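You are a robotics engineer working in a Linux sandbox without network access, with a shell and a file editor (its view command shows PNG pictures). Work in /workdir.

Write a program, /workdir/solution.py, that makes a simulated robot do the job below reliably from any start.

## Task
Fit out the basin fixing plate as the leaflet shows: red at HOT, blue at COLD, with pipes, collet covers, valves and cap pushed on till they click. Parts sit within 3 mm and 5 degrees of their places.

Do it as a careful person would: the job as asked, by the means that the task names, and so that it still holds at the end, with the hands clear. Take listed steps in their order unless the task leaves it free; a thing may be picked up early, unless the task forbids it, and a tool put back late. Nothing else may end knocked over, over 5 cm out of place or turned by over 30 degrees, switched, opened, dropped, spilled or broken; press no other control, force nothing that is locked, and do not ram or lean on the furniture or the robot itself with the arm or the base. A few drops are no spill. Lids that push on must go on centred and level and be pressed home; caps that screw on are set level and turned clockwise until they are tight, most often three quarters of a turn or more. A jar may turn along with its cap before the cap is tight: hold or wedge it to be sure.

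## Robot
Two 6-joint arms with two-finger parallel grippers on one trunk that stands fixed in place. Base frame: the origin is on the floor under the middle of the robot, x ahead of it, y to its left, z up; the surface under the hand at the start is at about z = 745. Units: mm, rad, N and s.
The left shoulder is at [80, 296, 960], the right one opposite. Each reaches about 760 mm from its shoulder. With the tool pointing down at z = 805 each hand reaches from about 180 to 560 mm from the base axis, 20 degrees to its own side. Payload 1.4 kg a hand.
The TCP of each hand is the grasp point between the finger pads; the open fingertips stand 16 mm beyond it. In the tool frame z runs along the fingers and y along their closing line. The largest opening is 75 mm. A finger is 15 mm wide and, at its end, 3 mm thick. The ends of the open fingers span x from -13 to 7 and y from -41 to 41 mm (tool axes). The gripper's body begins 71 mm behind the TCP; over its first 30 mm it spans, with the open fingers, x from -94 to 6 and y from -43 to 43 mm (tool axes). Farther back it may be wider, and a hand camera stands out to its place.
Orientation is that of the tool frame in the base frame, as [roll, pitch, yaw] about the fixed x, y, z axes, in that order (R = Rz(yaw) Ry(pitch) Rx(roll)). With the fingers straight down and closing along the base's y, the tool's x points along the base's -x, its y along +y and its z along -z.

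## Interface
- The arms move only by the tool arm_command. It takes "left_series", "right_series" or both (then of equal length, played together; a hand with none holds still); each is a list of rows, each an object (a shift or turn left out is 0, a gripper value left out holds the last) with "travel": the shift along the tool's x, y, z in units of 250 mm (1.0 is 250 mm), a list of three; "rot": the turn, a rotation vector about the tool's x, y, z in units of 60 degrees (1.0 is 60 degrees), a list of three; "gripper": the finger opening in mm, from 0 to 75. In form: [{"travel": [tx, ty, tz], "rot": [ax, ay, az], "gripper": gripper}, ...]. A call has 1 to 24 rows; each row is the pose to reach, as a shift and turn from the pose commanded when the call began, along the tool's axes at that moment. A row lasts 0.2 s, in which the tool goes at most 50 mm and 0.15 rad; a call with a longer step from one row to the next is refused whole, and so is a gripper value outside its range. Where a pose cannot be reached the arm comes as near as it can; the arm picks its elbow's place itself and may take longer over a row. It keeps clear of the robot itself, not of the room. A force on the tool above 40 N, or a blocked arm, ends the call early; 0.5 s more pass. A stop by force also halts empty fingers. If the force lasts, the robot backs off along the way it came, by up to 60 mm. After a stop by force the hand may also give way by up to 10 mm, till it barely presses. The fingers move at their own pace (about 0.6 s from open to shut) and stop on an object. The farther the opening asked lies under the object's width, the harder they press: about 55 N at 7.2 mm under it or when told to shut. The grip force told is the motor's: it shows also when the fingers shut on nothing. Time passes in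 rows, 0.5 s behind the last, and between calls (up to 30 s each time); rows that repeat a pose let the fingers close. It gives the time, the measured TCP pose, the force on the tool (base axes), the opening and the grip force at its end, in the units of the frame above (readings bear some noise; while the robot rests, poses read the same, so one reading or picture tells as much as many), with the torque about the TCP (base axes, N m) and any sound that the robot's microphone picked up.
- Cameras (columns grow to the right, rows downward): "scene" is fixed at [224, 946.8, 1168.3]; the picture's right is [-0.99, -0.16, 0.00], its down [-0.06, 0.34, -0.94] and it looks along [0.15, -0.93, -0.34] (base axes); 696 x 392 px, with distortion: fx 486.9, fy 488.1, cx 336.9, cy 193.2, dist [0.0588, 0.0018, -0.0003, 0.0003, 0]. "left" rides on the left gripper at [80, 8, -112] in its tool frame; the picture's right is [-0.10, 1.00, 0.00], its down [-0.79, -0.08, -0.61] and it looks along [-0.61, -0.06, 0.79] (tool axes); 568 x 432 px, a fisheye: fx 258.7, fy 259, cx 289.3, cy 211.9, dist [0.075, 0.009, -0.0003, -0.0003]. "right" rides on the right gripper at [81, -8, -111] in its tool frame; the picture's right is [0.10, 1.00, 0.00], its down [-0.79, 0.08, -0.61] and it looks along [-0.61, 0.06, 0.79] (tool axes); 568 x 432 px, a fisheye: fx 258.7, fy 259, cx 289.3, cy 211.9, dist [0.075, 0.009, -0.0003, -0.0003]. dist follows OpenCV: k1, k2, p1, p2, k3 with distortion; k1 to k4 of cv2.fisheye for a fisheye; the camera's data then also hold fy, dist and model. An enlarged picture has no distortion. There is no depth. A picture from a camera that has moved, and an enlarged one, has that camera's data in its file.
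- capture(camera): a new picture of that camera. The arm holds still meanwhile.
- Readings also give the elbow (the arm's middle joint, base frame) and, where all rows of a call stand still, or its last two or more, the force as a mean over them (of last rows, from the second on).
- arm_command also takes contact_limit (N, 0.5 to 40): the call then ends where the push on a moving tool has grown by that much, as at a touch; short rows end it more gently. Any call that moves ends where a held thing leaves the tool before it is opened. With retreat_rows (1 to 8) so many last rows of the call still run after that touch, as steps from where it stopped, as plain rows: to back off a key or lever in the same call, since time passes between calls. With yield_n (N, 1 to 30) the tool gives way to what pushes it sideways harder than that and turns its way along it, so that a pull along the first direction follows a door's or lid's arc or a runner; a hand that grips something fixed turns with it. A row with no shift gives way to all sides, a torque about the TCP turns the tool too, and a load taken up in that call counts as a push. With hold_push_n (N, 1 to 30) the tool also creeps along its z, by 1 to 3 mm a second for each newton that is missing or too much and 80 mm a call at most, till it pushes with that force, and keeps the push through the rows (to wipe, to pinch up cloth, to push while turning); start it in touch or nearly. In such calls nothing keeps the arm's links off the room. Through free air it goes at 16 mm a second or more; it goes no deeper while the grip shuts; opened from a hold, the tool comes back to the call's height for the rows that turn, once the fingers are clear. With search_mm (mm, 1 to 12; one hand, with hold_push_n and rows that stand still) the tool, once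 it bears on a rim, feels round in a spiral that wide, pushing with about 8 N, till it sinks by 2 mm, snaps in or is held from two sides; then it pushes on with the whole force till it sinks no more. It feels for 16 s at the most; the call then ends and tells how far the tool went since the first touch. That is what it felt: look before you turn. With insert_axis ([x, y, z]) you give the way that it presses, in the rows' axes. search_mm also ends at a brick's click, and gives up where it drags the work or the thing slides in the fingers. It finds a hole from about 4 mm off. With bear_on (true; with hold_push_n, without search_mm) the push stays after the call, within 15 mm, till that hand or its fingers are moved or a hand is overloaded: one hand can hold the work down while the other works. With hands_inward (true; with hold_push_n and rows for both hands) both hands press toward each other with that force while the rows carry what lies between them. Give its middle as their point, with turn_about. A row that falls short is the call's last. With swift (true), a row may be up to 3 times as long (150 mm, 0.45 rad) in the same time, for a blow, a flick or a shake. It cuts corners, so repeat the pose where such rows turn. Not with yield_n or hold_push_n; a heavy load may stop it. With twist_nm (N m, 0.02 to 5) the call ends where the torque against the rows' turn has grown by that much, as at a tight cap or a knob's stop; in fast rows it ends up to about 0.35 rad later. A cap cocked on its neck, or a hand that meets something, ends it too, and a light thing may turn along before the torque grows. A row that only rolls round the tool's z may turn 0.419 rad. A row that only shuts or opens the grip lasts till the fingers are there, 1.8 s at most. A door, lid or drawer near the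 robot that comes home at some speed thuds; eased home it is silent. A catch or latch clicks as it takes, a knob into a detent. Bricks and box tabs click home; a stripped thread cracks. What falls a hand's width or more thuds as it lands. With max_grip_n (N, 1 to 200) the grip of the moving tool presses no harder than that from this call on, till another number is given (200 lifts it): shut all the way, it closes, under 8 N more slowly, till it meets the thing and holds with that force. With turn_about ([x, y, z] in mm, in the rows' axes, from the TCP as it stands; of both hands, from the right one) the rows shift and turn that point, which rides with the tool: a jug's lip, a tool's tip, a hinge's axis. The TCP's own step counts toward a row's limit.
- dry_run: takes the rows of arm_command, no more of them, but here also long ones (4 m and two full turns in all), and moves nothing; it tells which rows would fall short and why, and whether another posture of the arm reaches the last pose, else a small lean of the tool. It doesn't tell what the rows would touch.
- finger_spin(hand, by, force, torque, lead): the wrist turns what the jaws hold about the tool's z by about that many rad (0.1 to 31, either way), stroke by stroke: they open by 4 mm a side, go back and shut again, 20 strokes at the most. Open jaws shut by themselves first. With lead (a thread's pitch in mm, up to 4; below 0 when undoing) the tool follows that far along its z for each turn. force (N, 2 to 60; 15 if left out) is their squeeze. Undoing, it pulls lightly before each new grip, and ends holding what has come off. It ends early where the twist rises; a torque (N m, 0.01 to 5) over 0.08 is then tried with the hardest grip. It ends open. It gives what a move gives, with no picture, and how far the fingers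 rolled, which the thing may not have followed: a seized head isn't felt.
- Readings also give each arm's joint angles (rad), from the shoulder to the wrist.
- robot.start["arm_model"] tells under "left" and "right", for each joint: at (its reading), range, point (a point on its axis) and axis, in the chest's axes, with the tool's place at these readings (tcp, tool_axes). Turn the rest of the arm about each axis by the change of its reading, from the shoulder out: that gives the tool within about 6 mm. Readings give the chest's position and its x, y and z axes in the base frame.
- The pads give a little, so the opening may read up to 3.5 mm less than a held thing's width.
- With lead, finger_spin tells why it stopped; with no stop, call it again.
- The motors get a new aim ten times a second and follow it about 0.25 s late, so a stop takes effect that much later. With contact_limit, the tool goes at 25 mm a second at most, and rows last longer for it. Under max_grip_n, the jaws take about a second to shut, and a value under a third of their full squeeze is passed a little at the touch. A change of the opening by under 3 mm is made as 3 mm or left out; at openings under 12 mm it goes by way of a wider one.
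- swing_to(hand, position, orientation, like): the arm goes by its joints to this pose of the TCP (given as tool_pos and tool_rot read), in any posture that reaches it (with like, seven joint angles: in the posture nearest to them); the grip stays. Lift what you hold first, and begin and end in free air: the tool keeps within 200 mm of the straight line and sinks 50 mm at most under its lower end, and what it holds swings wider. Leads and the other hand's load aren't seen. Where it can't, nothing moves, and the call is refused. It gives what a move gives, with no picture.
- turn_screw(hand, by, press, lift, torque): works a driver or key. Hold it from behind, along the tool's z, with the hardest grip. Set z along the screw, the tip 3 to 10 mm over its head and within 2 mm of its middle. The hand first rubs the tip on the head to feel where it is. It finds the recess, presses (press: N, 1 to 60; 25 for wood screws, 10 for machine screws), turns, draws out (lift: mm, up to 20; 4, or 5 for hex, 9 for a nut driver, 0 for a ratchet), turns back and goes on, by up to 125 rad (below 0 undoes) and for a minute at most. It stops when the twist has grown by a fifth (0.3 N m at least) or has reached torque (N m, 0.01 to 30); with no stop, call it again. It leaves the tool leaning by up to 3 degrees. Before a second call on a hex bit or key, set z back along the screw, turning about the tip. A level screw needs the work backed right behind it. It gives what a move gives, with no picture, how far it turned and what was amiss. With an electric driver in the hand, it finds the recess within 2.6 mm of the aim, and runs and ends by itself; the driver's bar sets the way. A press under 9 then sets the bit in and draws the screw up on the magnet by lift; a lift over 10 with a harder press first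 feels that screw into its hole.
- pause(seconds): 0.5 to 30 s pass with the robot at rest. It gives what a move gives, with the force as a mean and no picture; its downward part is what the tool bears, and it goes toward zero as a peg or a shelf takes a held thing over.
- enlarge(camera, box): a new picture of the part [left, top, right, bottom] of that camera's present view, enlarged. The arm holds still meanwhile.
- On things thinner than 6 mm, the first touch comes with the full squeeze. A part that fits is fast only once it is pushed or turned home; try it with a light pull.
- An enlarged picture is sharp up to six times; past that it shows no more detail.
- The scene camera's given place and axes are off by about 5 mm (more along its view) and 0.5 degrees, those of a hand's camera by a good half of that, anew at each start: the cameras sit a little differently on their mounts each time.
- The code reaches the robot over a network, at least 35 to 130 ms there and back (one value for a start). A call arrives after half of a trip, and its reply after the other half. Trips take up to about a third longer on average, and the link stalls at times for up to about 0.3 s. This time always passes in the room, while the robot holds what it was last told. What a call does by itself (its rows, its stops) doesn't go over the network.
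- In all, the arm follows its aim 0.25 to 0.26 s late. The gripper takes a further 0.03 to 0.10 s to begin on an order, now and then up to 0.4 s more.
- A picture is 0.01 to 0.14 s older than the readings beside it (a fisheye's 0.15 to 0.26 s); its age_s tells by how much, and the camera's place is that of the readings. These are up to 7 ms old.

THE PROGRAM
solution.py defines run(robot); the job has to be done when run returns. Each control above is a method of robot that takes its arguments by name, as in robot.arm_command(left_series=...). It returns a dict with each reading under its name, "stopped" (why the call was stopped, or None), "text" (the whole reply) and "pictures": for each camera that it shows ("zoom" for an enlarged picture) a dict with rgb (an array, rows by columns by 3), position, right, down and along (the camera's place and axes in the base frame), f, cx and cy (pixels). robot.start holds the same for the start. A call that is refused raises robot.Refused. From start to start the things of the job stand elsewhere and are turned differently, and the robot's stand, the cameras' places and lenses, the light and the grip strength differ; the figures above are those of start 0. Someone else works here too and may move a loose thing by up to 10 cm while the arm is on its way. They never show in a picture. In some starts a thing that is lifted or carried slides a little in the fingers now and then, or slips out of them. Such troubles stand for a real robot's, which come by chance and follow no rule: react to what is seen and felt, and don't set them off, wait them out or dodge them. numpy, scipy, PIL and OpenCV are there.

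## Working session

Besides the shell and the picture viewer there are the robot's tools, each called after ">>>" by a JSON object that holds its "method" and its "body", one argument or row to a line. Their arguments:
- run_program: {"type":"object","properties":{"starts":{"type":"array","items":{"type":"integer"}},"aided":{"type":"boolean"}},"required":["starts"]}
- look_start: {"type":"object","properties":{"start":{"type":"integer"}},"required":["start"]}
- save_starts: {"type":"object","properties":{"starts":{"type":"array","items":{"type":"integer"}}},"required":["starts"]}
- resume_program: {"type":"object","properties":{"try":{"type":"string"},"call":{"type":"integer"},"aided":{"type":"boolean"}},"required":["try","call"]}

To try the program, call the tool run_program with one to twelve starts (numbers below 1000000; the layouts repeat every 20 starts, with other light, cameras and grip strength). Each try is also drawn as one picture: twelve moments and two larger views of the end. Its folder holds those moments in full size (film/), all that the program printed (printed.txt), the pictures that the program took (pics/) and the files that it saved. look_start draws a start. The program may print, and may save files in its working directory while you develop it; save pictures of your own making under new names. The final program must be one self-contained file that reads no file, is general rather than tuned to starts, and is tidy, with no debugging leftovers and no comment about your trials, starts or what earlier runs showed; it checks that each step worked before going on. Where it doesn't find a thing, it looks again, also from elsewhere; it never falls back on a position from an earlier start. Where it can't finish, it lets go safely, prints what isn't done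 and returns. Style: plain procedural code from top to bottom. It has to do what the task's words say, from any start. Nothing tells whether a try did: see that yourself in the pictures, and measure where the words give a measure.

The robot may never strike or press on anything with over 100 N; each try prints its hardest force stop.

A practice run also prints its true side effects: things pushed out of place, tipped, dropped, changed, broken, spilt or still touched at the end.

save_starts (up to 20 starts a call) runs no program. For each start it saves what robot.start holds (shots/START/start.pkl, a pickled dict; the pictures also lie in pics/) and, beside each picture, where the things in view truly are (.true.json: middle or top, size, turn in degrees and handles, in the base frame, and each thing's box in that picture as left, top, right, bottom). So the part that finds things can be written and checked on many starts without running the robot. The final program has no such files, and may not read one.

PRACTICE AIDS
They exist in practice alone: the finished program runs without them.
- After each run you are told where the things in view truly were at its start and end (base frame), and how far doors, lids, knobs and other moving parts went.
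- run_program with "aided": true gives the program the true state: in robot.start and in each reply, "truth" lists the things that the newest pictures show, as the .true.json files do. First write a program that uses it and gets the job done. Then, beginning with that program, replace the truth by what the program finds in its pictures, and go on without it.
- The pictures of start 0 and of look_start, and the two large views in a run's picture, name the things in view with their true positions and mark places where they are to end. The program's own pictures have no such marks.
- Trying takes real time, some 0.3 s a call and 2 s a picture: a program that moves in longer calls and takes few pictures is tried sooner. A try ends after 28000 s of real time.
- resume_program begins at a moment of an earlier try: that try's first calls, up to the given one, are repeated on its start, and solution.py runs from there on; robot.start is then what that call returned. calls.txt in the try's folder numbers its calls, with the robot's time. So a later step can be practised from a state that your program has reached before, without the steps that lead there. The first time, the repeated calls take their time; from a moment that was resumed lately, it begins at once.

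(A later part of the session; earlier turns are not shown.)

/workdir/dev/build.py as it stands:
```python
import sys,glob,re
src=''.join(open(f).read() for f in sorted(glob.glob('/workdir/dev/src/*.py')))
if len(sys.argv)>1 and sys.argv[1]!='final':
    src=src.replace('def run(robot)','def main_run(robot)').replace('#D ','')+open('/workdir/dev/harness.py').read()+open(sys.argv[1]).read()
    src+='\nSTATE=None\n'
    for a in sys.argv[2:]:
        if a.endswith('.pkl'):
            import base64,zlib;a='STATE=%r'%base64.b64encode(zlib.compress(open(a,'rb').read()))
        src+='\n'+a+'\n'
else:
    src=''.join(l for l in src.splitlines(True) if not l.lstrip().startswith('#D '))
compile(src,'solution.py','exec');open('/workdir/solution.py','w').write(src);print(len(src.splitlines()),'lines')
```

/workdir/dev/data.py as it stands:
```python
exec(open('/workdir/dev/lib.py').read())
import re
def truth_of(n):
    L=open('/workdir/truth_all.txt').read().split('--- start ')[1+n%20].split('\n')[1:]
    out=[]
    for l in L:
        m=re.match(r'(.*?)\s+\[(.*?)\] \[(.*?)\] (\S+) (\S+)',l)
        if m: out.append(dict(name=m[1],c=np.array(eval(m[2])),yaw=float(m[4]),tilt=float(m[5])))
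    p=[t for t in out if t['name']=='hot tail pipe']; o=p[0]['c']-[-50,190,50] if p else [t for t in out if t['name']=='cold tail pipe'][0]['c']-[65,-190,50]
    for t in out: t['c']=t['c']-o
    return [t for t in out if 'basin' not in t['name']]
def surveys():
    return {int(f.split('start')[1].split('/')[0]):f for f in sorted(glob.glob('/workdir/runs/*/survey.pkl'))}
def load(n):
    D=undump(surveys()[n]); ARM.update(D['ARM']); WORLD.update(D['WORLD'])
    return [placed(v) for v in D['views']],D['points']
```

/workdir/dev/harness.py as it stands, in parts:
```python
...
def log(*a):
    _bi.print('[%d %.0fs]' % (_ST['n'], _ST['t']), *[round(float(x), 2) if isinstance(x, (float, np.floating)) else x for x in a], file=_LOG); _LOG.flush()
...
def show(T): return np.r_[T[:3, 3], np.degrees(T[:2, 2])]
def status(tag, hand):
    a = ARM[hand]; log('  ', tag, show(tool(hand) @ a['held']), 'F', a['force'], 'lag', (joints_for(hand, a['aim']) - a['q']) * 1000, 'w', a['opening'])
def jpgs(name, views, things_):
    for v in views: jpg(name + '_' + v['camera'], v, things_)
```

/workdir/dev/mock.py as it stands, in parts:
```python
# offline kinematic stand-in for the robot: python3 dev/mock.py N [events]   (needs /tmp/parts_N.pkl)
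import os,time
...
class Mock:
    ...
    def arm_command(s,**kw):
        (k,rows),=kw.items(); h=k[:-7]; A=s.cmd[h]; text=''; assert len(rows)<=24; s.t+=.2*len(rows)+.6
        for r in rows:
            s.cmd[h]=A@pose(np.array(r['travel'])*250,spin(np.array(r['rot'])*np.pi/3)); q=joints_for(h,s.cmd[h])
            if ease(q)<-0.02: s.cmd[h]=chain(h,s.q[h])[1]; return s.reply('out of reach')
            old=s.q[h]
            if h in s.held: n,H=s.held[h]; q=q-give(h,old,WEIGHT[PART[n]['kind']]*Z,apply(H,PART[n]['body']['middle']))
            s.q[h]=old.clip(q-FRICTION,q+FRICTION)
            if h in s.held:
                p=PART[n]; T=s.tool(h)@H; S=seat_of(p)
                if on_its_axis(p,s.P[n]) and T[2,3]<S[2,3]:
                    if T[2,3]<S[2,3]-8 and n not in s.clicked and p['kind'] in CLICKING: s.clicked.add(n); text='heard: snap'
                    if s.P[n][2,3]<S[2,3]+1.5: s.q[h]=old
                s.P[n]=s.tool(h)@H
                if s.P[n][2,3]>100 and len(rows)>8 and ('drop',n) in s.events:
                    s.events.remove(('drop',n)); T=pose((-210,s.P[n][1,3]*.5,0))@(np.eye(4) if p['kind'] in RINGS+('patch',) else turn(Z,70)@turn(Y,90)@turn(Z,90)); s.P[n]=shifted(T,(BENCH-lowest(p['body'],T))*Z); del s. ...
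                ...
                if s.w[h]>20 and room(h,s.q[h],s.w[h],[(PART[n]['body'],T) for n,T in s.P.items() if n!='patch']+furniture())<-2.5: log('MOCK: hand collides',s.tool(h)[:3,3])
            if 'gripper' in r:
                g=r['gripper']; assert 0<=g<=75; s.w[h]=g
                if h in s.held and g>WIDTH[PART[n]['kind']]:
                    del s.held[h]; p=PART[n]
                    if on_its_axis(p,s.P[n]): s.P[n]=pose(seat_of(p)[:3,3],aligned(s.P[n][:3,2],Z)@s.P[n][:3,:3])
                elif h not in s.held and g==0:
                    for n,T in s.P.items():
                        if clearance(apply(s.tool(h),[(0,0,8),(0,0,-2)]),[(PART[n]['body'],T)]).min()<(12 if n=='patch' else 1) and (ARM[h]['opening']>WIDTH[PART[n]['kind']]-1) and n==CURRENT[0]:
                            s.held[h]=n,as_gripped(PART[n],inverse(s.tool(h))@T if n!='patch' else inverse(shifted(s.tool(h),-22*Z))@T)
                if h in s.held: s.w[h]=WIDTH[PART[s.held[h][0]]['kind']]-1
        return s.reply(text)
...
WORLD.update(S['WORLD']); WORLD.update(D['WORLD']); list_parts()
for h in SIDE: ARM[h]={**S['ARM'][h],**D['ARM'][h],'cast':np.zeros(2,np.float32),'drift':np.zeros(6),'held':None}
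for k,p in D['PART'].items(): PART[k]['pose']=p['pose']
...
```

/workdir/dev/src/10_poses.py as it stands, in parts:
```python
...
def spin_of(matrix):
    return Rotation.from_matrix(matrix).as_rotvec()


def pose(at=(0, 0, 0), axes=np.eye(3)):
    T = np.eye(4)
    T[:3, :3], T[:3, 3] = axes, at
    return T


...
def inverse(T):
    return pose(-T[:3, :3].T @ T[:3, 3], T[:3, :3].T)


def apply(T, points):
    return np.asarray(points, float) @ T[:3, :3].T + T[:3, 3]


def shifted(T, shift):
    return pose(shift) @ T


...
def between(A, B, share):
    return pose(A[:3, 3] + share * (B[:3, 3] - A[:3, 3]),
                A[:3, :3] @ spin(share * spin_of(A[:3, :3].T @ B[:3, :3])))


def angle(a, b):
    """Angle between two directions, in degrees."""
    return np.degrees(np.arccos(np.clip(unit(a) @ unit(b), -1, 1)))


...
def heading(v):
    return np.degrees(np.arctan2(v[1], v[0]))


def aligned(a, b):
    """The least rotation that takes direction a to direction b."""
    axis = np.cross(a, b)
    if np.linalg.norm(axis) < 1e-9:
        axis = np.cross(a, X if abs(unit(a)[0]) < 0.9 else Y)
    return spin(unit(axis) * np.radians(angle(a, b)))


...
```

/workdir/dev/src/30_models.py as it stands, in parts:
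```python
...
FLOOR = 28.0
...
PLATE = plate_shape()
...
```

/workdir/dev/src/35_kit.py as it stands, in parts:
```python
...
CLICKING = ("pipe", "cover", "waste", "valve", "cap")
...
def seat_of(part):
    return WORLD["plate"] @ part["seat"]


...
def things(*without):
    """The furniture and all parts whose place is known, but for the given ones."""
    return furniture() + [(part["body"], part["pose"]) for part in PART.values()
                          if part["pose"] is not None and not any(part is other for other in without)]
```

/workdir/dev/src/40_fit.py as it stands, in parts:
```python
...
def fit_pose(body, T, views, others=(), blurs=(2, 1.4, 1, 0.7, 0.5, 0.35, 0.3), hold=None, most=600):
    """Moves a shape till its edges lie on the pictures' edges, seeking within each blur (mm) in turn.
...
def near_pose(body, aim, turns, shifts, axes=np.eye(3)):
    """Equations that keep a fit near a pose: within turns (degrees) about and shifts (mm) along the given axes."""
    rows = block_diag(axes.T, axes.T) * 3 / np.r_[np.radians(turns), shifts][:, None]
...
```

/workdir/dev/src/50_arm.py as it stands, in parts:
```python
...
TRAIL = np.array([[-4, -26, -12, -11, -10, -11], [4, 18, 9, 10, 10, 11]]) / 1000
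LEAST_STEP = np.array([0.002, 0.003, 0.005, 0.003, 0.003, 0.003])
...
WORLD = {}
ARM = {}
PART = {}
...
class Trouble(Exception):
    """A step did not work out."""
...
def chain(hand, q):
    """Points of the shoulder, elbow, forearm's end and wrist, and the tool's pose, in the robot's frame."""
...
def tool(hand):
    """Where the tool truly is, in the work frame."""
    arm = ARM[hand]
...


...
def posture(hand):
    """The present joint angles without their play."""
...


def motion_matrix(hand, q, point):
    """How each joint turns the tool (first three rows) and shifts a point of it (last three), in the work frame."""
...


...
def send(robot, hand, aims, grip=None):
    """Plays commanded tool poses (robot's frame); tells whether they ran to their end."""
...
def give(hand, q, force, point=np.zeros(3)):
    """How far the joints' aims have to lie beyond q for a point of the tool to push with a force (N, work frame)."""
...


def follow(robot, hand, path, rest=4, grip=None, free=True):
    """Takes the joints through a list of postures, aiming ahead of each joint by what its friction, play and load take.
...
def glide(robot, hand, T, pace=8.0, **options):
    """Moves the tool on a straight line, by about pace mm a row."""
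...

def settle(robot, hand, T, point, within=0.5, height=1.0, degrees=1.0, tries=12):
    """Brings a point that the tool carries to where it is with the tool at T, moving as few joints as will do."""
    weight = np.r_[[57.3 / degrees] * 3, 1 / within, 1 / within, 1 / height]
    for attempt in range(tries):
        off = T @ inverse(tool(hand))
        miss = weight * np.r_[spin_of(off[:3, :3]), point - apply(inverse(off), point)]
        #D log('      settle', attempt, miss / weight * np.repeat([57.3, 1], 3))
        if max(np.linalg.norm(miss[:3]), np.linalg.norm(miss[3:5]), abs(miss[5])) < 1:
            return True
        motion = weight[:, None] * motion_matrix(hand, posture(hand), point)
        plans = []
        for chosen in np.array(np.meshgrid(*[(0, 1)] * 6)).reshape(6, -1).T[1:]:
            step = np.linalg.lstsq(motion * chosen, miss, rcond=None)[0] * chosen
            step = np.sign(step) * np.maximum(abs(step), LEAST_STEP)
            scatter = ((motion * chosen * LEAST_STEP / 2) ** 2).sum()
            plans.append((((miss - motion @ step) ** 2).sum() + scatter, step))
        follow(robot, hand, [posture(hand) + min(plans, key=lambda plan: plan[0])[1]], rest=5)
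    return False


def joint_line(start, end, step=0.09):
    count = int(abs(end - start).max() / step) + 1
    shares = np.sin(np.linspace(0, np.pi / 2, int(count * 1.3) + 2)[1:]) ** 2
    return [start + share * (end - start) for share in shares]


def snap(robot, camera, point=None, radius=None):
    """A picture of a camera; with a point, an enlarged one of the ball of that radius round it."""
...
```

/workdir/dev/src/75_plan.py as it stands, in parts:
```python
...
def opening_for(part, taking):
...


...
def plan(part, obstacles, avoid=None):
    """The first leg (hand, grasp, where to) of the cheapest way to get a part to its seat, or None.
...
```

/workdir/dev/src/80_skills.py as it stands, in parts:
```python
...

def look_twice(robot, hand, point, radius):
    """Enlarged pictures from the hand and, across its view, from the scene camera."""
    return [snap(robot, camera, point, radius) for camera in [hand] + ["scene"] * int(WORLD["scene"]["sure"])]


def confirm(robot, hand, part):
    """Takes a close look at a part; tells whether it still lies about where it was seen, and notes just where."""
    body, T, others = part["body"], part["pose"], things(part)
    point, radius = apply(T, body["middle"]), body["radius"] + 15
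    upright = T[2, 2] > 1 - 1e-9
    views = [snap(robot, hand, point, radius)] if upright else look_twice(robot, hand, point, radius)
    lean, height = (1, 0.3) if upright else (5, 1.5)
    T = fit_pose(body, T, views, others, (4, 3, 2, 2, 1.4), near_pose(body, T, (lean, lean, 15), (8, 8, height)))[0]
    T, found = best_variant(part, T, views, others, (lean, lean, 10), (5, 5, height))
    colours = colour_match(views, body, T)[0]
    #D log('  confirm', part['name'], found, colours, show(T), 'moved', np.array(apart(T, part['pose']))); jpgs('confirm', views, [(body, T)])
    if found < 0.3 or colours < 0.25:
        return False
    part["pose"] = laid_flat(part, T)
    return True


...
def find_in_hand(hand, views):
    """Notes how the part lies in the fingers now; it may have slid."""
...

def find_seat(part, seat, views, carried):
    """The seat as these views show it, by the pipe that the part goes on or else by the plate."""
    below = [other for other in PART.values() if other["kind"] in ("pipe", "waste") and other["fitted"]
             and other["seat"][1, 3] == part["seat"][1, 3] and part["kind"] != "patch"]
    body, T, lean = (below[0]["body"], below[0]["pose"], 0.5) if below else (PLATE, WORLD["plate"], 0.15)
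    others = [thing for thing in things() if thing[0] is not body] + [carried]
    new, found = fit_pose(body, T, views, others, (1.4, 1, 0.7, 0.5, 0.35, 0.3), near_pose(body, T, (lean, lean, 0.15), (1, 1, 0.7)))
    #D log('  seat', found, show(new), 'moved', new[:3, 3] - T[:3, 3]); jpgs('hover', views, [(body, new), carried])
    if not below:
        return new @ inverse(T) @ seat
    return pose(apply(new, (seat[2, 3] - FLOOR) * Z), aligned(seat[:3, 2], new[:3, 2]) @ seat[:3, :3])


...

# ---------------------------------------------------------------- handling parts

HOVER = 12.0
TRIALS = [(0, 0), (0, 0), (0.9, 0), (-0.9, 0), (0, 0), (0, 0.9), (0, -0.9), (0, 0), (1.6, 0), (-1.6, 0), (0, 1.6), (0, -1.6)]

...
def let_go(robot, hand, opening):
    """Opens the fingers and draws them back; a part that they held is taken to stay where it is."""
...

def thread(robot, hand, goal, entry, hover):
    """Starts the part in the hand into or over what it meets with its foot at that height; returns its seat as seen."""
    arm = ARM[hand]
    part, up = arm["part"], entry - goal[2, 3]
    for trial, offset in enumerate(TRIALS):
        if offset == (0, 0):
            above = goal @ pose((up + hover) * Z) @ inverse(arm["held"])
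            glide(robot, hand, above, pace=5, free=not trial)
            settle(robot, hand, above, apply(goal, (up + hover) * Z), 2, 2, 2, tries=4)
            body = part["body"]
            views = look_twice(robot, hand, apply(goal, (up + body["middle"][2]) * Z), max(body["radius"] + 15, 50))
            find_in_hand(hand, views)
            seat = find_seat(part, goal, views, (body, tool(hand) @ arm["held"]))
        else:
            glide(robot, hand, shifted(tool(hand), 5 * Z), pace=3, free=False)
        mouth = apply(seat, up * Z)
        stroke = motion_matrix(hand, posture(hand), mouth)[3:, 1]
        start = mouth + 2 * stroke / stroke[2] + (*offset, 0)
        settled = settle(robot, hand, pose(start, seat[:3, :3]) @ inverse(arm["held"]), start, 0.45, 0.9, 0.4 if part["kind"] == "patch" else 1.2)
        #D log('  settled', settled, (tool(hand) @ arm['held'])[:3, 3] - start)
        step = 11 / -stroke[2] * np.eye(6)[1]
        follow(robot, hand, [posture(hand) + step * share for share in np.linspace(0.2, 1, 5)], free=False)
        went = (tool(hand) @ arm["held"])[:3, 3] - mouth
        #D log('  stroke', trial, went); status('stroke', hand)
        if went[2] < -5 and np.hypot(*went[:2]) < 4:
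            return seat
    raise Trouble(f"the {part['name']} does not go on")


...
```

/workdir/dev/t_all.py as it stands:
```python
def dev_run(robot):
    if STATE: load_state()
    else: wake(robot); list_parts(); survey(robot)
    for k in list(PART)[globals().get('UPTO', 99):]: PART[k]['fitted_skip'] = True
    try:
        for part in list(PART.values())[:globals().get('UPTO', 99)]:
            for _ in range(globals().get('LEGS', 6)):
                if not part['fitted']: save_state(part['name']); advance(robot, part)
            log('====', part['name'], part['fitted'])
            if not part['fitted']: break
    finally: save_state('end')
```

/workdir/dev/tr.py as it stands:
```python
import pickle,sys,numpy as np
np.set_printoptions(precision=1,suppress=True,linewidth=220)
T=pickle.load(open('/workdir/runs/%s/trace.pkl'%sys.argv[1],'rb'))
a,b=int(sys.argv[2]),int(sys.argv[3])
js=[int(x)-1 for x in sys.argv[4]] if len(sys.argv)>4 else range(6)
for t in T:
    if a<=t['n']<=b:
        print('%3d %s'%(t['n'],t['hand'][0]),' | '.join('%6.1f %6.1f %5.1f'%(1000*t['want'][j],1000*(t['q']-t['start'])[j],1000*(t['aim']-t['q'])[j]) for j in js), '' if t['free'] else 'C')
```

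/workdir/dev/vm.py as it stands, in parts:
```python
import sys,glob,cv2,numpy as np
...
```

```bash
cd /workdir && grep "LOOK\|OFF\|touch\|push\|eased\|>>\|Error" runs/018_start0/log.txt | cut -c1-200; grep -c settle runs/018_start0/log.txt
```

```text
[64 166s] LOOK hover [-0.  -0.5 10.9]
[68 174s] OFF (0, 0) True [ 0.5 -0.3  2.5]
[69 177s]   touch [-1.1  0.3 -2.8] [-3.6  1.7  1.9]
[71 177s] LOOK touch [-1.6  0.2 -2.3]
[72 180s]   push 6 [-2.3  0.7 -8.4] [-5.6  1.3  0.5]
[73 182s]   eased [-1.5  0.5 -8.6]
[77 186s] LOOK hover [-2.6  0.7  7.4]
[89 209s] OFF (1, 0) False [ 2.7 -0.6  3.5]
[90 211s]   touch [ 1.8 -0.4  0.6] [-7.   1.9  1.6]
[92 211s] LOOK touch [ 3.2 -1.   0.9]
[93 214s]   push 6 [ 1.9 -0.6  0.5] [3.3 0.  5. ]
[94 216s]   push 9 [ 1.3 -0.5 -0.2] [-2.3  0.4  5.9]
[95 218s]   push 12 [ 0.9 -0.3 -0.5] [-0.4  0.1 10.2]
[96 220s]   eased [ 2.6 -0.9  1.1]
[102 228s] LOOK hover [ 1.  -1.6  9.6]
[103 230s] OFF (-1, 0) True [-0.3  0.   2.9]
[104 233s]   touch [-1.2  0.4 -1.3] [-0.3  0.   2.7]
[106 233s] LOOK touch [-1.8  0.4 -1.2]
[107 236s]   push 6 [-2.2  1.  -4.7] [ 0.7 -0.1  1.7]
[108 238s]   push 9 [ -2.9   1.2 -13.2] [ 1.7 -0.2  2.9]
[109 240s]   eased [ -1.8   0.7 -12.9]
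[113 244s] LOOK hover [ 1.6  0.4 11.2]
[119 256s] OFF (0, 1) True [1.  0.7 3.4]
[120 259s]   touch [-0.3  1.1 -1.6] [-1.3  0.8  3.7]
[122 259s] LOOK touch [-0.5  1.  -1.6]
[123 262s]   push 6 [-1.4  1.4 -7.9] [ 0.  -0.7  3.1]
[124 264s]   eased [-0.9  1.1 -8.3]
[128 268s] LOOK hover [-1.1  0.2  7.9]
[132 276s] OFF (0, -1) True [ 1.  -1.5  5. ]
[133 278s]   touch [-0.6 -1.  -1.4] [-5.8  1.2  1.7]
[135 278s] LOOK touch [-0.6 -0.8 -1.3]
[136 281s]   push 6 [-2.1 -0.3 -6.2] [ 0.4 -1.   2.7]
[137 283s]   push 9 [ -2.5  -0.  -14.8] [ 0.8 -0.5  2.6]
[138 285s]   eased [ -0.7  -0.7 -10.7]
[143 292s] LOOK hover [ 2.  -0.5  9.6]
[146 298s] OFF (2, 0) True [ 3.1 -0.5  4.9]
[147 300s]   touch [ 2.7 -0.3  0.5] [-3.9  0.7  3.1]
[149 300s] LOOK touch [ 2.4 -0.5  0.6]
[150 303s]   push 6 [-1.5  1.2 -5.6] [1.9 0.  2.5]
[151 305s]   push 9 [ -1.8   1.4 -14.3] [-0.5  0.2  2.4]
[152 307s]   eased [ -0.4   0.9 -12.4]
[159 317s] LOOK hover [-0.7 -0.1  9.4]
[163 326s] OFF (-2, 0) True [-1.1 -0.2  4.8]
[164 328s]   touch [-2.4  0.2 -0.6] [ 1.4 -0.4  3.1]
[166 328s] LOOK touch [-2.4  0.1 -0.7]
[167 331s]   push 6 [-3.2  0.9 -2.6] [-1.5  0.7  3.9]
[168 333s]   push 9 [ -2.9   0.8 -14. ] [ 1.7 -0.6  2.9]
[169 335s]   eased [ -1.1   0.2 -10.7]
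[173 339s] LOOK hover [ 0.9 -0.1  9.8]
[176 346s] OFF (0, 2) True [1.2 1.7 3.5]
[177 348s]   touch [ 0.8  1.9 -0.6] [-6.8  2.3  2.3]
[179 348s] LOOK touch [ 0.3  1.9 -0.6]
[180 351s]   push 6 [-1.5  2.3 -3.7] [ 0.8 -0.3  2.4]
[181 353s]   push 9 [ -1.9   2.3 -14.6] [ 1.6 -0.2  2.7]
[182 355s]   eased [ -0.8   1.9 -13.6]
[186 360s] LOOK hover [ 0.6 -2.  12. ]
[188 364s] OFF (0, -2) True [ 0.9 -2.3  2.8]
[189 366s]   touch [ 1.4 -2.4  0.5] [-6.1  3.   2.1]
[191 366s] LOOK touch [ 1.5 -2.1  0.2]
[192 369s]   push 6 [-2.3 -0.8 -1.8] [0.8 0.5 3.4]
[193 371s]   push 9 [ -2.5  -0.2 -13.4] [ 2.5 -0.6  2.1]
[194 373s]   eased [ -1.1  -0.7 -12.6]
70
```

```bash
cd /workdir && grep "settle" runs/018_start0/log.txt | sed -n 8,26p; python3 dev/tr.py 018_start0 74 90
```

```text
[74 184s]       settle 0 [-0.5 -1.2  1.8  2.9 -1.7  2. ]
[75 186s]       settle 1 [-0.2 -0.9  0.1  1.3 -1.1  1.7]
[77 186s]       settle 0 [-0.7 -2.5  0.7  4.6 -1.1 -3.9]
[78 188s]       settle 1 [-0.3 -0.6  1.1 -5.5  1.7 -5.5]
[79 190s]       settle 2 [-0.5 -1.7  0.8 -1.4  0.6 -0. ]
[80 192s]       settle 3 [-0.8 -2.3  0.8  2.1 -0.6  0.6]
[81 194s]       settle 4 [-0.6 -1.8  0.8 -0.9  0.3  0.5]
[82 196s]       settle 5 [-0.6 -1.8  0.8 -0.6  0.3  0.8]
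[83 198s]       settle 6 [-0.8 -2.5  0.8  3.3 -1.   0.7]
[84 200s]       settle 7 [-0.8 -2.4  0.8  2.8 -0.9 -0.1]
[85 201s]       settle 8 [-0.8 -2.4  0.8  2.6 -0.8 -0.1]
[86 203s]       settle 9 [-0.4 -1.2  0.8 -3.6  1.3 -0.7]
[87 205s]       settle 10 [-0.6 -1.7  0.8 -1.   0.4 -0.5]
[88 207s]       settle 11 [-0.6 -1.7  0.8 -0.8  0.3 -0.2]
[97 222s]       settle 0 [-0.3 -0.8  1.5 -2.8 -0.2 -0.8]
[98 224s]       settle 1 [ 0.6  0.6  0.5 -3.1  1.4 -3.3]
[99 226s]       settle 2 [-0.  -0.6 -0.1  2.4 -1.6  1.6]
[100 228s]       settle 3 [ 0.4  0.1 -0.  -0.8  0.5 -0. ]
[102 228s]       settle 0 [ 0.4 -0.   0.1 -1.   1.2 -6.1]
 74 l   -0.3   -0.8   0.7 |   -7.4   -4.5 -34.5 |  -59.9  -59.9 -12.8 |   67.5   71.4   6.3 |   -0.1   -0.1  -0.8 |   -0.3    1.4  -3.7 C
 75 l    0.0    0.9  -0.5 |   -3.4   -1.1 -33.4 |    0.0    2.3 -10.5 |   -9.3   -7.8 -19.5 |    5.7    9.7   7.9 |   30.4   28.2  12.3 
 78 l    0.0   -0.5   0.2 |    9.7    1.1  27.0 |    0.0    0.6  -7.7 |  -19.3  -33.8  -3.8 |    0.0    0.4   4.2 |   -5.1   -9.1  -9.8 
 79 l    0.0    1.6  -1.5 |    9.6   12.0  22.2 |    0.0   -2.0  -3.4 |   13.5   11.0  12.7 |    0.0    0.2   2.2 |    3.0    7.0   8.6 
 80 l    0.0   -1.5   0.6 |    0.0   -0.1  11.2 |    0.0    0.2  -3.0 |    4.8   11.8   4.0 |    0.0   -1.7   2.8 |    0.0   -1.0   6.0 
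 81 l    0.0    0.3   0.1 |    0.0   -1.2   5.7 |    0.0    1.3  -3.8 |   -7.2  -12.3  -7.0 |    0.0   -0.7   2.2 |    0.0   -0.1   3.5 
 82 l    0.0   -0.5   0.6 |    0.0   -1.0   2.2 |    0.0    1.7  -4.7 |    3.0   -0.7  12.2 |    0.0   -0.2   1.3 |    0.0   -0.5   2.3 
 83 l    0.0    0.4  -0.0 |   -3.0   -1.6 -35.3 |    0.0   -0.1  -3.5 |    3.1   14.8   0.4 |    0.0    0.8  -0.3 |    0.0    0.8   0.4 
 84 l    0.0    0.0  -0.0 |    0.0    1.6 -24.7 |    0.0   -2.8  -0.0 |  -11.0    1.2 -22.2 |    0.0    0.0  -0.4 |    0.0    0.0  -0.0 
 85 l    0.0    0.9  -0.9 |    0.0   -0.2 -17.0 |    0.0    0.2  -1.0 |   -9.5   -2.0 -26.3 |    0.0    0.5  -0.9 |    0.0    0.8  -1.0 
 86 l    0.0   -0.3  -0.3 |    0.0   -0.4 -12.1 |    0.0    1.7  -3.1 |   -8.8  -22.4 -10.8 |    0.0    0.0  -0.7 |    0.0   -1.0   0.1 
 87 l    0.0   -0.7   0.6 |    0.0    0.1  -9.7 |    0.0   -0.8  -1.8 |   12.1   10.7   8.3 |    0.0   -1.2   0.6 |    0.0   -0.3   0.2 
 88 l    0.0   -0.6   0.9 |    0.0   -0.5  -7.7 |    0.0    0.8  -2.7 |    3.2   -0.4  10.7 |    0.0   -0.2   0.3 |    0.0   -0.6   0.4 
 89 l    0.0    0.3   0.3 |    0.0   -0.3  -6.6 |    0.0    0.6  -2.9 |    3.0   -0.2  14.0 |    0.0    0.1  -0.1 |    0.0    0.2  -0.2 
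 90 l    0.0    0.3  -0.1 |   18.4    9.8  33.3 |    0.0   -3.8   1.3 |    0.0    3.1   4.6 |    0.0    1.2  -1.4 |    0.0    0.6  -0.9 C
```

```bash
cd /workdir && rm -f /tmp/m.png; python3 dev/vm.py 016_start0 home,confirm 0:6 560; grep "home?" runs/016_start0/log.txt
```

```text
[173 364s]   home? red pipe 0.6 [-1.5  2.6  1.5  0.6 -0.7] twist -14.62
[195 402s]   home? red pipe 0.61 [-1.1  2.   1.1  0.4 -0.6] twist -12.7
[214 436s]   home? red pipe 0.61 [-1.   1.5  1.1  0.5 -0.5] twist -10.15
[233 470s]   home? red pipe 0.6 [-1.4  2.5  1.4  0.8 -1.1] twist -12.58
```

View /tmp/m.png

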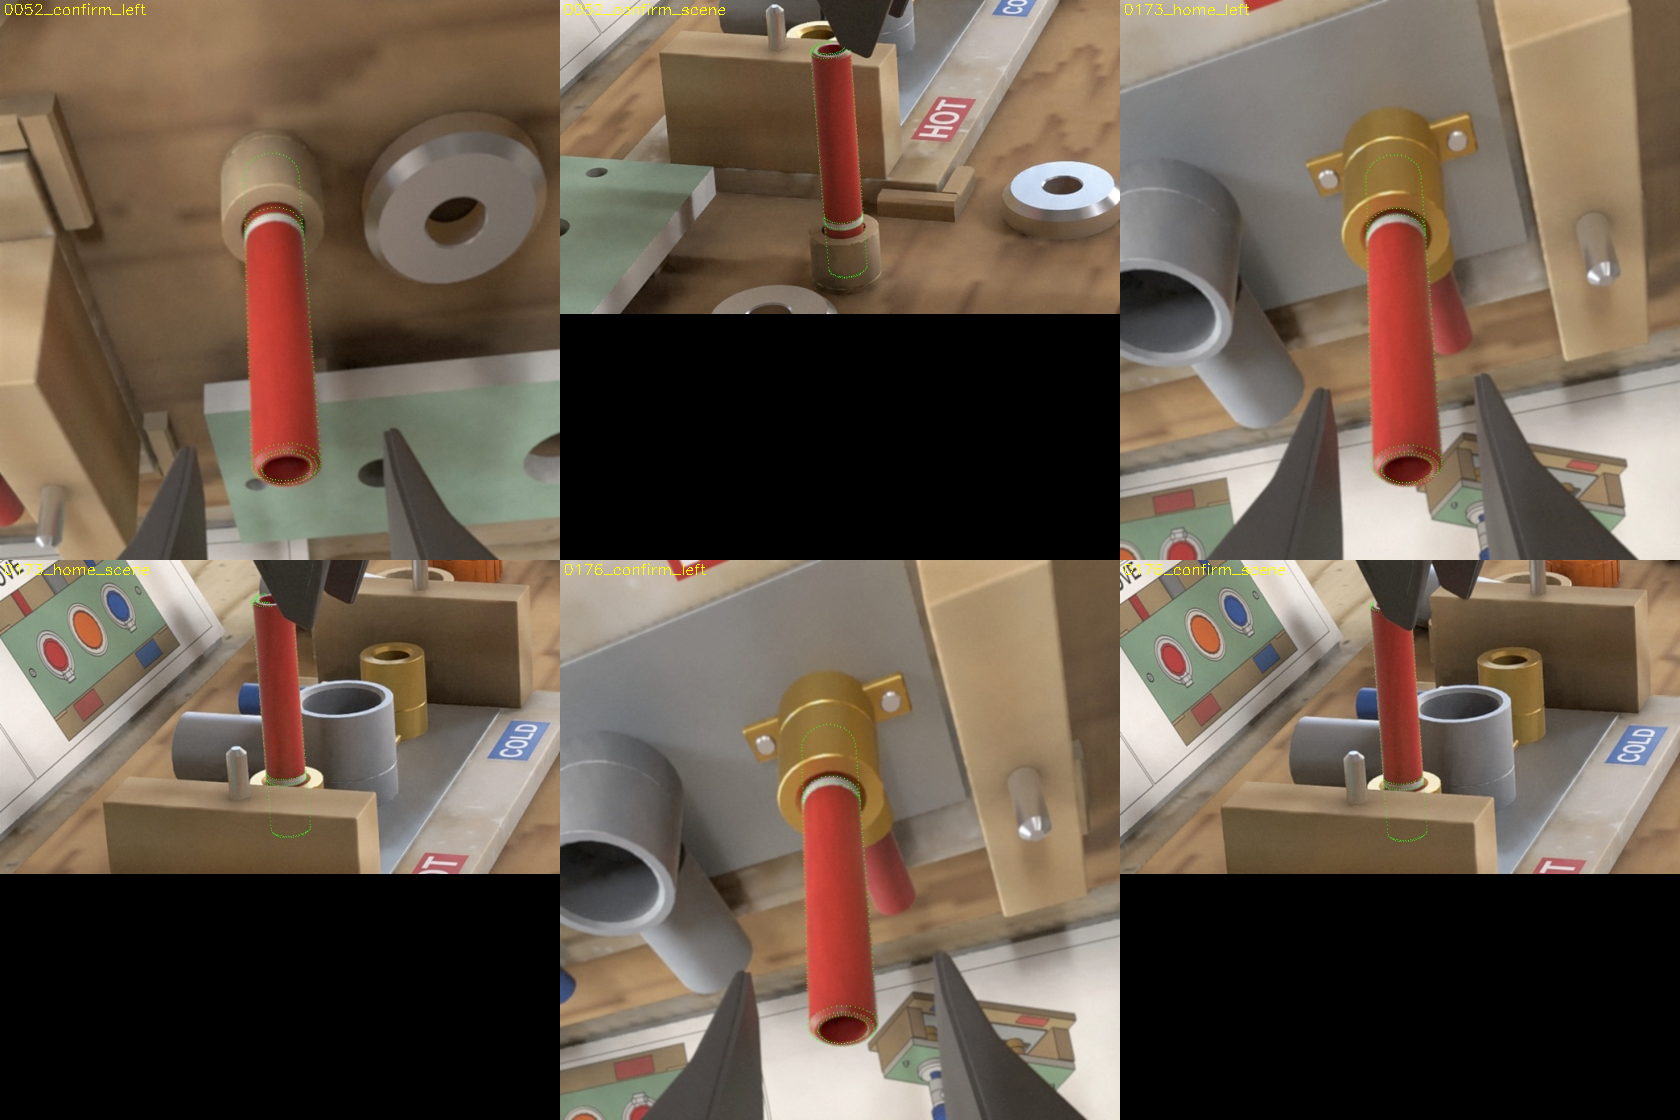

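```bash
cd /workdir
python3 - <<'E'
p='dev/src/50_arm.py'; s=open(p).read()
old=s[s.index("def settle(robot"):s.index("def joint_line")]
new='''def settle(robot, hand, T, point, within=0.5, height=1.0, degrees=1.0, tries=10):
    """Brings a point that the tool carries to where it is with the tool at T, moving as few joints as will do.

    Joints that stick or jump are used less from then on, and the limits widen from try to try.
    """
    weight, doubt = np.r_[[57.3 / degrees] * 3, 1 / within, 1 / within, 1 / height], LEAST_STEP / 2
    for attempt in range(tries + 1):
        off = T @ inverse(tool(hand))
        miss = weight * np.r_[spin_of(off[:3, :3]), point - apply(inverse(off), point)]
        #D log('      settle', attempt, miss / weight * np.repeat([57.3, 1], 3))
        near = max(np.linalg.norm(miss[:3]), np.linalg.norm(miss[3:5]), abs(miss[5])) < 1 + attempt / 12
        if near or attempt == tries:
            return near
        motion = weight[:, None] * motion_matrix(hand, posture(hand), point)
        plans = []
        for chosen in np.array(np.meshgrid(*[(0, 1)] * 6)).reshape(6, -1).T[1:]:
            step = np.linalg.lstsq(motion * chosen, miss, rcond=None)[0] * chosen
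            step = np.sign(step) * np.maximum(abs(step), LEAST_STEP)
            plans.append((((miss - motion @ step) ** 2).sum() + ((motion * chosen * doubt) ** 2).sum(), step))
        step = min(plans, key=lambda plan: plan[0])[1]
        aim = posture(hand) + step
        follow(robot, hand, [aim], rest=4)
        doubt = np.where(step == 0, doubt, np.sqrt(0.7 * doubt ** 2 + 0.3 * (aim - posture(hand)) ** 2))


'''
s=s.replace(old,new); open(p,'w').write(s)

p='dev/src/80_skills.py'; s=open(p).read()
old=s[s.index("def look_twice"):s.index("def confirm")]
new='''def look_twice(robot, hand, point, radius):
    """Enlarged pictures from the hand and, across its view, from the scene camera."""
    return [snap(robot, camera, point, radius) for camera in [hand] + ["scene"] * int(WORLD["scene"]["sure"])]


def look_at_plate(robot, hand, point, radius, part, T):
    """Both pictures of a part at the plate, in the frame of the arm's readings, and the move from the work frame to that one."""
    views, shift = look_twice(robot, hand, point, radius), np.eye(4)
    patch = PART["patch"]
    body, at = (patch["body"], patch["pose"]) if patch["fitted"] and part is not patch else (PLATE, WORLD["plate"])
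    others = [thing for thing in things(part) if thing[0] is not body] + [(part["body"], T)]
    hold = near_pose(body, at, (0.15, 0.15, 0.15), (1, 1, 0.7))
    new, found = fit_pose(body, at, views[:1], others, (2, 1.4, 1, 0.7, 0.5, 0.35, 0.3), hold)
    if found > 0.25:
        shift = new @ inverse(at)
    #D log('  anchor', found, apply(shift, point) - point)
    return [dict(view, T=shift @ view["T"]) if view["camera"] == "scene" else view for view in views], shift


'''
s=s.replace(old,new)
old=s[s.index("def find_seat"):s.index("# ---------------------------------------------------------------- handling parts")]
new='''def find_seat(part, goal, views, shift, carried):
    """The seat as these views show it, by the pipe that the part goes on or else by the plate."""
    below = [other for other in PART.values() if other["kind"] in ("pipe", "waste") and other["fitted"]
             and other["seat"][1, 3] == part["seat"][1, 3] and part["kind"] != "patch"]
    body, T, lean = (below[0]["body"], below[0]["pose"], 0.5) if below else (PLATE, WORLD["plate"], 0.15)
    others = [(other, shift @ at) for other, at in things() if other is not body] + [carried]
    hold = near_pose(body, shift @ T, (lean, lean, 0.15), (1, 1, 0.7))
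    new, found = fit_pose(body, shift @ T, views, others, (1.4, 1, 0.7, 0.5, 0.35, 0.3), hold)
    #D log('  seat', found, show(new), 'moved', new[:3, 3] - (shift @ T)[:3, 3]); jpgs('hover', views, [(body, new), carried])
    if not below:
        return new @ inverse(T) @ goal
    return pose(apply(new, (goal[2, 3] - FLOOR) * Z), aligned(goal[:3, 2], new[:3, 2]) @ goal[:3, :3])


def is_home(robot, hand, part):
    """Looks where a part has come to lie, and tells whether that is its seat."""
    body, T = part["body"], part["pose"]
    views, shift = look_at_plate(robot, hand, apply(T, body["middle"]), max(body["radius"] + 15, 55), part, T)
    others = [(other, shift @ at) for other, at in things(part)]
    T, found = fit_pose(body, T, views, others, (3, 2, 1.4, 1, 0.7, 0.5, 0.35, 0.3), near_pose(body, T, (2, 2, 5), (1.5, 1.5, 3)))
    part["pose"], local = inverse(shift) @ T if found > 0.25 else None, inverse(shift @ seat_of(part)) @ T
    twist = abs(heading(local[:3, 0])) if part["kind"] == "valve" else 0
    #D log('  home?', part['name'], found, show(local), 'twist', heading(local[:3, 0])); jpgs('home', views, [(body, T)] + others[:1] + others[4 + len(WORLD['leaflet']):])
    return found > 0.25 and np.linalg.norm(local[:3, 3]) < 2.8 and angle(local[:3, 2], Z) < 4 and twist < 4


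'''
s=s.replace(old,new)
old=s[s.index("def thread("):]
new='''def held_pose(hand):
    return tool(hand) @ ARM[hand]["held"]


def press(robot, hand, forces, depth=-np.inf):
    """Pushes the part in the hand straight down with each force (N) in turn, till it clicks or sinks to a depth; then eases off."""
    arm, clicks = ARM[hand], WORLD["clicks"]
    middle = arm["trail"].mean(0)
    easy = arm["q"] + middle
    for force in forces:
        aim = chain(hand, easy + give(hand, posture(hand), -force * Z, arm["held"][:3, 3]))[1]
        done = send(robot, hand, [between(arm["aim"], aim, share) for share in (0.33, 0.66, 1, 1, 1, 1)])
        #D status('press %d' % force, hand)
        if WORLD["clicks"] > clicks or held_pose(hand)[2, 3] < depth or not done:
            break
    send(robot, hand, [between(arm["aim"], chain(hand, arm["q"] + middle)[1], share) for share in (0.33, 0.66, 1, 1, 1)])
    #D status('eased', hand)


def thread(robot, hand, goal, entry, hover):
    """Starts the part in the hand into or over what it meets with its foot at that height; returns its seat as seen."""
    arm = ARM[hand]
    part, up = arm["part"], entry - goal[2, 3]
    body, degrees = part["body"], 0.5 if part["kind"] == "patch" else 2.0
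    for trial, offset in enumerate(TRIALS):
        above = goal @ pose((up + hover) * Z)
        glide(robot, hand, above @ inverse(arm["held"]), pace=5, free=not trial)
        settle(robot, hand, above @ inverse(arm["held"]), above[:3, 3], 2, 2, degrees, tries=4)
        point = apply(goal, (up + body["middle"][2]) * Z)
        views, shift = look_at_plate(robot, hand, point, max(body["radius"] + 15, 55), part, held_pose(hand))
        find_in_hand(hand, views)
        seat = find_seat(part, goal, views, shift, (body, held_pose(hand)))
        mouth = apply(seat, up * Z)
        stroke = motion_matrix(hand, posture(hand), mouth)[3:, 1]
        start = mouth + 3.5 * stroke / stroke[2] + (*offset, 0)
        settled = settle(robot, hand, pose(start, seat[:3, :3]) @ inverse(arm["held"]), start, 0.55, 1.5, degrees)
        #D log('  settled', settled, held_pose(hand)[:3, 3] - start)
        step = (held_pose(hand)[2, 3] - mouth[2] + 8) / -stroke[2] * np.eye(6)[1]
        follow(robot, hand, [posture(hand) + step * share for share in np.linspace(0.2, 1, 5)], free=False)
        #D log('  stroke', trial, held_pose(hand)[:3, 3] - mouth); status('stroke', hand)
        if held_pose(hand)[2, 3] > mouth[2] - 5:
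            press(robot, hand, [6, 9], mouth[2] - 6)
        went = held_pose(hand)[:3, 3] - mouth
        if went[2] < -5 and np.hypot(*went[:2]) < 4.5:
            return seat
        glide(robot, hand, shifted(tool(hand), (hover - went[2]) * Z), pace=4, free=False)
    raise Trouble(f"the {part['name']} does not go on")


def push_home(robot, hand, seat):
    """Slides the part in the hand down to its seat, presses it home and lets go."""
    arm, clicks = ARM[hand], WORLD["clicks"]
    part = arm["part"]
    for _ in range(4):
        glide(robot, hand, shifted(seat, -1 * Z) @ inverse(arm["held"]), pace=4, free=False)
        #D status('down', hand)
        if held_pose(hand)[2, 3] < seat[2, 3] + (3.5 if part["kind"] in CLICKING else 1):
            break
        press(robot, hand, [6])
    if part["kind"] in CLICKING and WORLD["clicks"] == clicks:
        press(robot, hand, [10, 16, 22, 28, 34])
    part["clicked"] = part["clicked"] or WORLD["clicks"] > clicks
    let_go(robot, hand, opening_for(part, False))
'''
s=s.replace(old,new)
s=s.replace("TRIALS = [(0, 0), (0, 0), (0.9, 0), (-0.9, 0), (0, 0), (0, 0.9), (0, -0.9), (0, 0), (1.6, 0), (-1.6, 0), (0, 1.6), (0, -1.6)]","TRIALS = [(0, 0), (0, 0), (0, 0), (1.2, 0), (-1.2, 0), (0, 1.2), (0, -1.2), (0, 0)]")
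open(p,'w').write(s)
p='dev/mock.py'; s=open(p).read()
s=s.replace("[(0,0,8),(0,0,-2)]","[(0,0,12),(0,0,8),(0,0,-2)]").replace("'drift':np.zeros(6)","'trail':TRAIL.copy()").replace("old.clip(q-FRICTION,q+FRICTION)","old.clip(q-TRAIL[1],q-TRAIL[0])")
open(p,'w').write(s)
E
timeout 550 python3 dev/mock.py 21; grep -v "settle \|variants\|>>" /tmp/mock/log_21.txt | tail -30 | cut -c1-220
python3 dev/build.py dev/t_all.py runs/014_start0/state_red_pipe_49.pkl UPTO=6 LEGS=3
```

```text
Traceback (most recent call last):
  File "/workdir/dev/mock.py", line 80, in <module>
    try: fit_all(R)
         ~~~~~~~^^^
  File "/workdir/dev/src/90_job.py", line 55, in fit_all
    advance(robot, part)
    ~~~~~~~^^^^^^^^^^^^^
  File "/workdir/dev/src/90_job.py", line 30, in advance
    return make_room(robot, part)
  File "/workdir/dev/src/90_job.py", line 10, in make_room
    raise Trouble(f"no grip was found for the {part['name']}")
Trouble: no grip was found for the patch

21 done ['patch', 'hot rose', 'cold rose', 'collar', 'red valve', 'blue valve', 'cap'] calls 106 32s
[91 179s]   at grasp [-0.2  0.  -0.5] 0.04 [0 0 0]
[92 180s]    gripped [  47.5 -265.     2.3    2.2    0. ] F [0 0 0] lag [  4.  18. -12. -11.  10.  11.] w 31
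[93 183s]    lifted [  47.3 -264.9   44.1    2.3    0. ] F [0 0 0] lag [  2.4 -27.3 -12.9   7.9   5.8   6.6] w 31
[93 183s]    travel right (0, 0.15) 1.22 [25.1 25.1]
[97 190s]   anchor 0.59 [ 0.1 -0.2  0.3]
[97 190s]   in hand [0.66, 0.66] shift [0.7 0.2 1.1] turn [ 0.3 -0.4  2.6]
[97 190s]   seat 0.64 [-0.1 -0.2  0.4  0.  -0. ] moved [-0.1 -0.1  0.1]
[98 192s]   settled True [ 0.2 -0.   0.2]
[99 194s]   stroke 0 [-1.4 -1.4 -8. ]
[99 194s]    stroke [-1.4 -1.6 48.4  1.4  0. ] F [0 0 0] lag [ 0.8 16.6  1.4 -9.   6.2  6.6] w 31
[100 197s]    down [ 0.  -0.3 27.4  0.   0. ] F [0 0 0] lag [  4.  -27.4   8.1 -13.2  10.3   3.9] w 31
[101 199s]    press 10 [ 0.  -0.3 27.4  0.   0. ] F [0 0 0] lag [  0.8  67.9  43.7 111.5 -14.1   0.3] w 31
[102 200s]    eased [ 0.  -0.3 27.4  0.   0. ] F [0 0 0] lag [-0.  -4.  -1.5 -0.6 -0.  -0. ] w 31
[106 204s]   anchor 0.64 [-0.  -0.2  0.2]
[106 204s]   home? waste pipe 0.67 [ 0.1  0.1  0.1 -0.2  0. ] twist -31.0
[106 204s] ==== waste pipe True
[106 204s] Traceback (most recent call last):
  File "/workdir/dev/mock.py", line 80, in <module>
    try: fit_all(R)
         ~~~~~~~^^^
  File "/workdir/dev/src/90_job.py", line 55, in fit_all
    advance(robot, part)
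    ~~~~~~~^^^^^^^^^^^^^
  File "/workdir/dev/src/90_job.py", line 30, in advance
    return make_room(robot, part)
  File "/workdir/dev/src/90_job.py", line 10, in make_room
    raise Trouble(f"no grip was found for the {part['name']}")
Trouble: no grip was found for the patch

[106 204s] 21 done ['patch', 'hot rose', 'cold rose', 'collar', 'red valve', 'blue valve', 'cap'] calls 106 32s
1850 lines
```

>>> {"method": "resume_program", "body": {
  "try": "014_start0",
  "call": 49
}}

```text
start 0: the program ran to its end; ended at 444 s after 141 calls; force stops 0; side effects: none; picture: runs/019_start0/film.png
truly, at the start (base frame, mm): chrome pipe rose middle [493.0, 310.0, 763.0], turned -81.0 degrees; chrome pipe rose middle [408.0, 193.0, 763.0], turned -177.0 degrees; moisture board patch middle [590.0, 360.0, 779.0], turned -90.0 degrees; waste pipe collar middle [441.0, -110.0, 762.0], turned 96.0 degrees; hot tail pipe middle [480.0, 260.0, 807.0], turned -90.0 degrees; hot collet cover middle [461.0, -200.0, 762.0], turned -144.0 degrees; hot stop valve middle [347.0, 352.0, 763.0], turned -94.0 degrees; cold tail pipe middle [595.0, -120.0, 807.0], turned -90.0 degrees; cold collet cover middle [298.0, 201.0, 750.0], turned -66.0 degrees; cold stop valve middle [504.0, -308.0, 771.0], turned -58.0 degrees; waste tail pipe middle [608.0, -161.0, 773.0], turned -116.0 degrees; waste test cap middle [567.0, -249.0, 767.0], turned 144.0 degrees; basin fixing plate middle [530.0, 70.0, 798.0], turned -90.0 degrees; basin tails board middle [510.0, 70.0, 762.0], turned -90.0 degrees
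truly, at the end (base frame, mm): chrome pipe rose middle [493.0, 310.0, 763.0], turned -81.0 degrees; chrome pipe rose middle [408.0, 193.0, 763.0], turned -177.0 degrees; moisture board patch middle [590.0, 360.0, 779.0], turned -90.0 degrees; waste pipe collar middle [441.0, -110.0, 762.0], turned 96.0 degrees; hot tail pipe middle [530.0, 140.0, 833.0], turned -102.0 degrees; hot collet cover middle [530.0, 140.0, 812.0], turned -78.0 degrees; hot stop valve middle [347.0, 352.0, 763.0], turned -94.0 degrees; cold tail pipe middle [530.0, 0.0, 833.0], turned -70.0 degrees; cold collet cover middle [530.0, 0.0, 812.0], turned -154.0 degrees; cold stop valve middle [504.0, -308.0, 771.0], turned -58.0 degrees; waste tail pipe middle [608.0, -161.0, 773.0], turned -116.0 degrees; waste test cap middle [567.0, -249.0, 767.0], turned 144.0 degrees; basin fixing plate middle [530.0, 70.0, 798.0], turned -90.0 degrees; basin tails board middle [510.0, 70.0, 762.0], turned -90.0 degrees; basin leaflet middle [773.0, 44.0, 878.0], turned -91.0 degrees
Traceback (most recent call last):
  File "solution.py", line 1816, in run
    try: dev_run(_ST['robot'])
         ~~~~~~~^^^^^^^^^^^^^^
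  File "solution.py", line 1839, in dev_run
    if not part['fitted']: save_state(part['name']); advance(robot, part)
                                                     ~~~~~~~^^^^^^^^^^^^^
  File "solution.py", line 1738, in advance
    return make_room(robot, part)
  File "solution.py", line 1718, in make_room
    raise Trouble(f"no grip was found for the {part['name']}")
<run_path>.Trouble: no grip was found for the waste pipe
```

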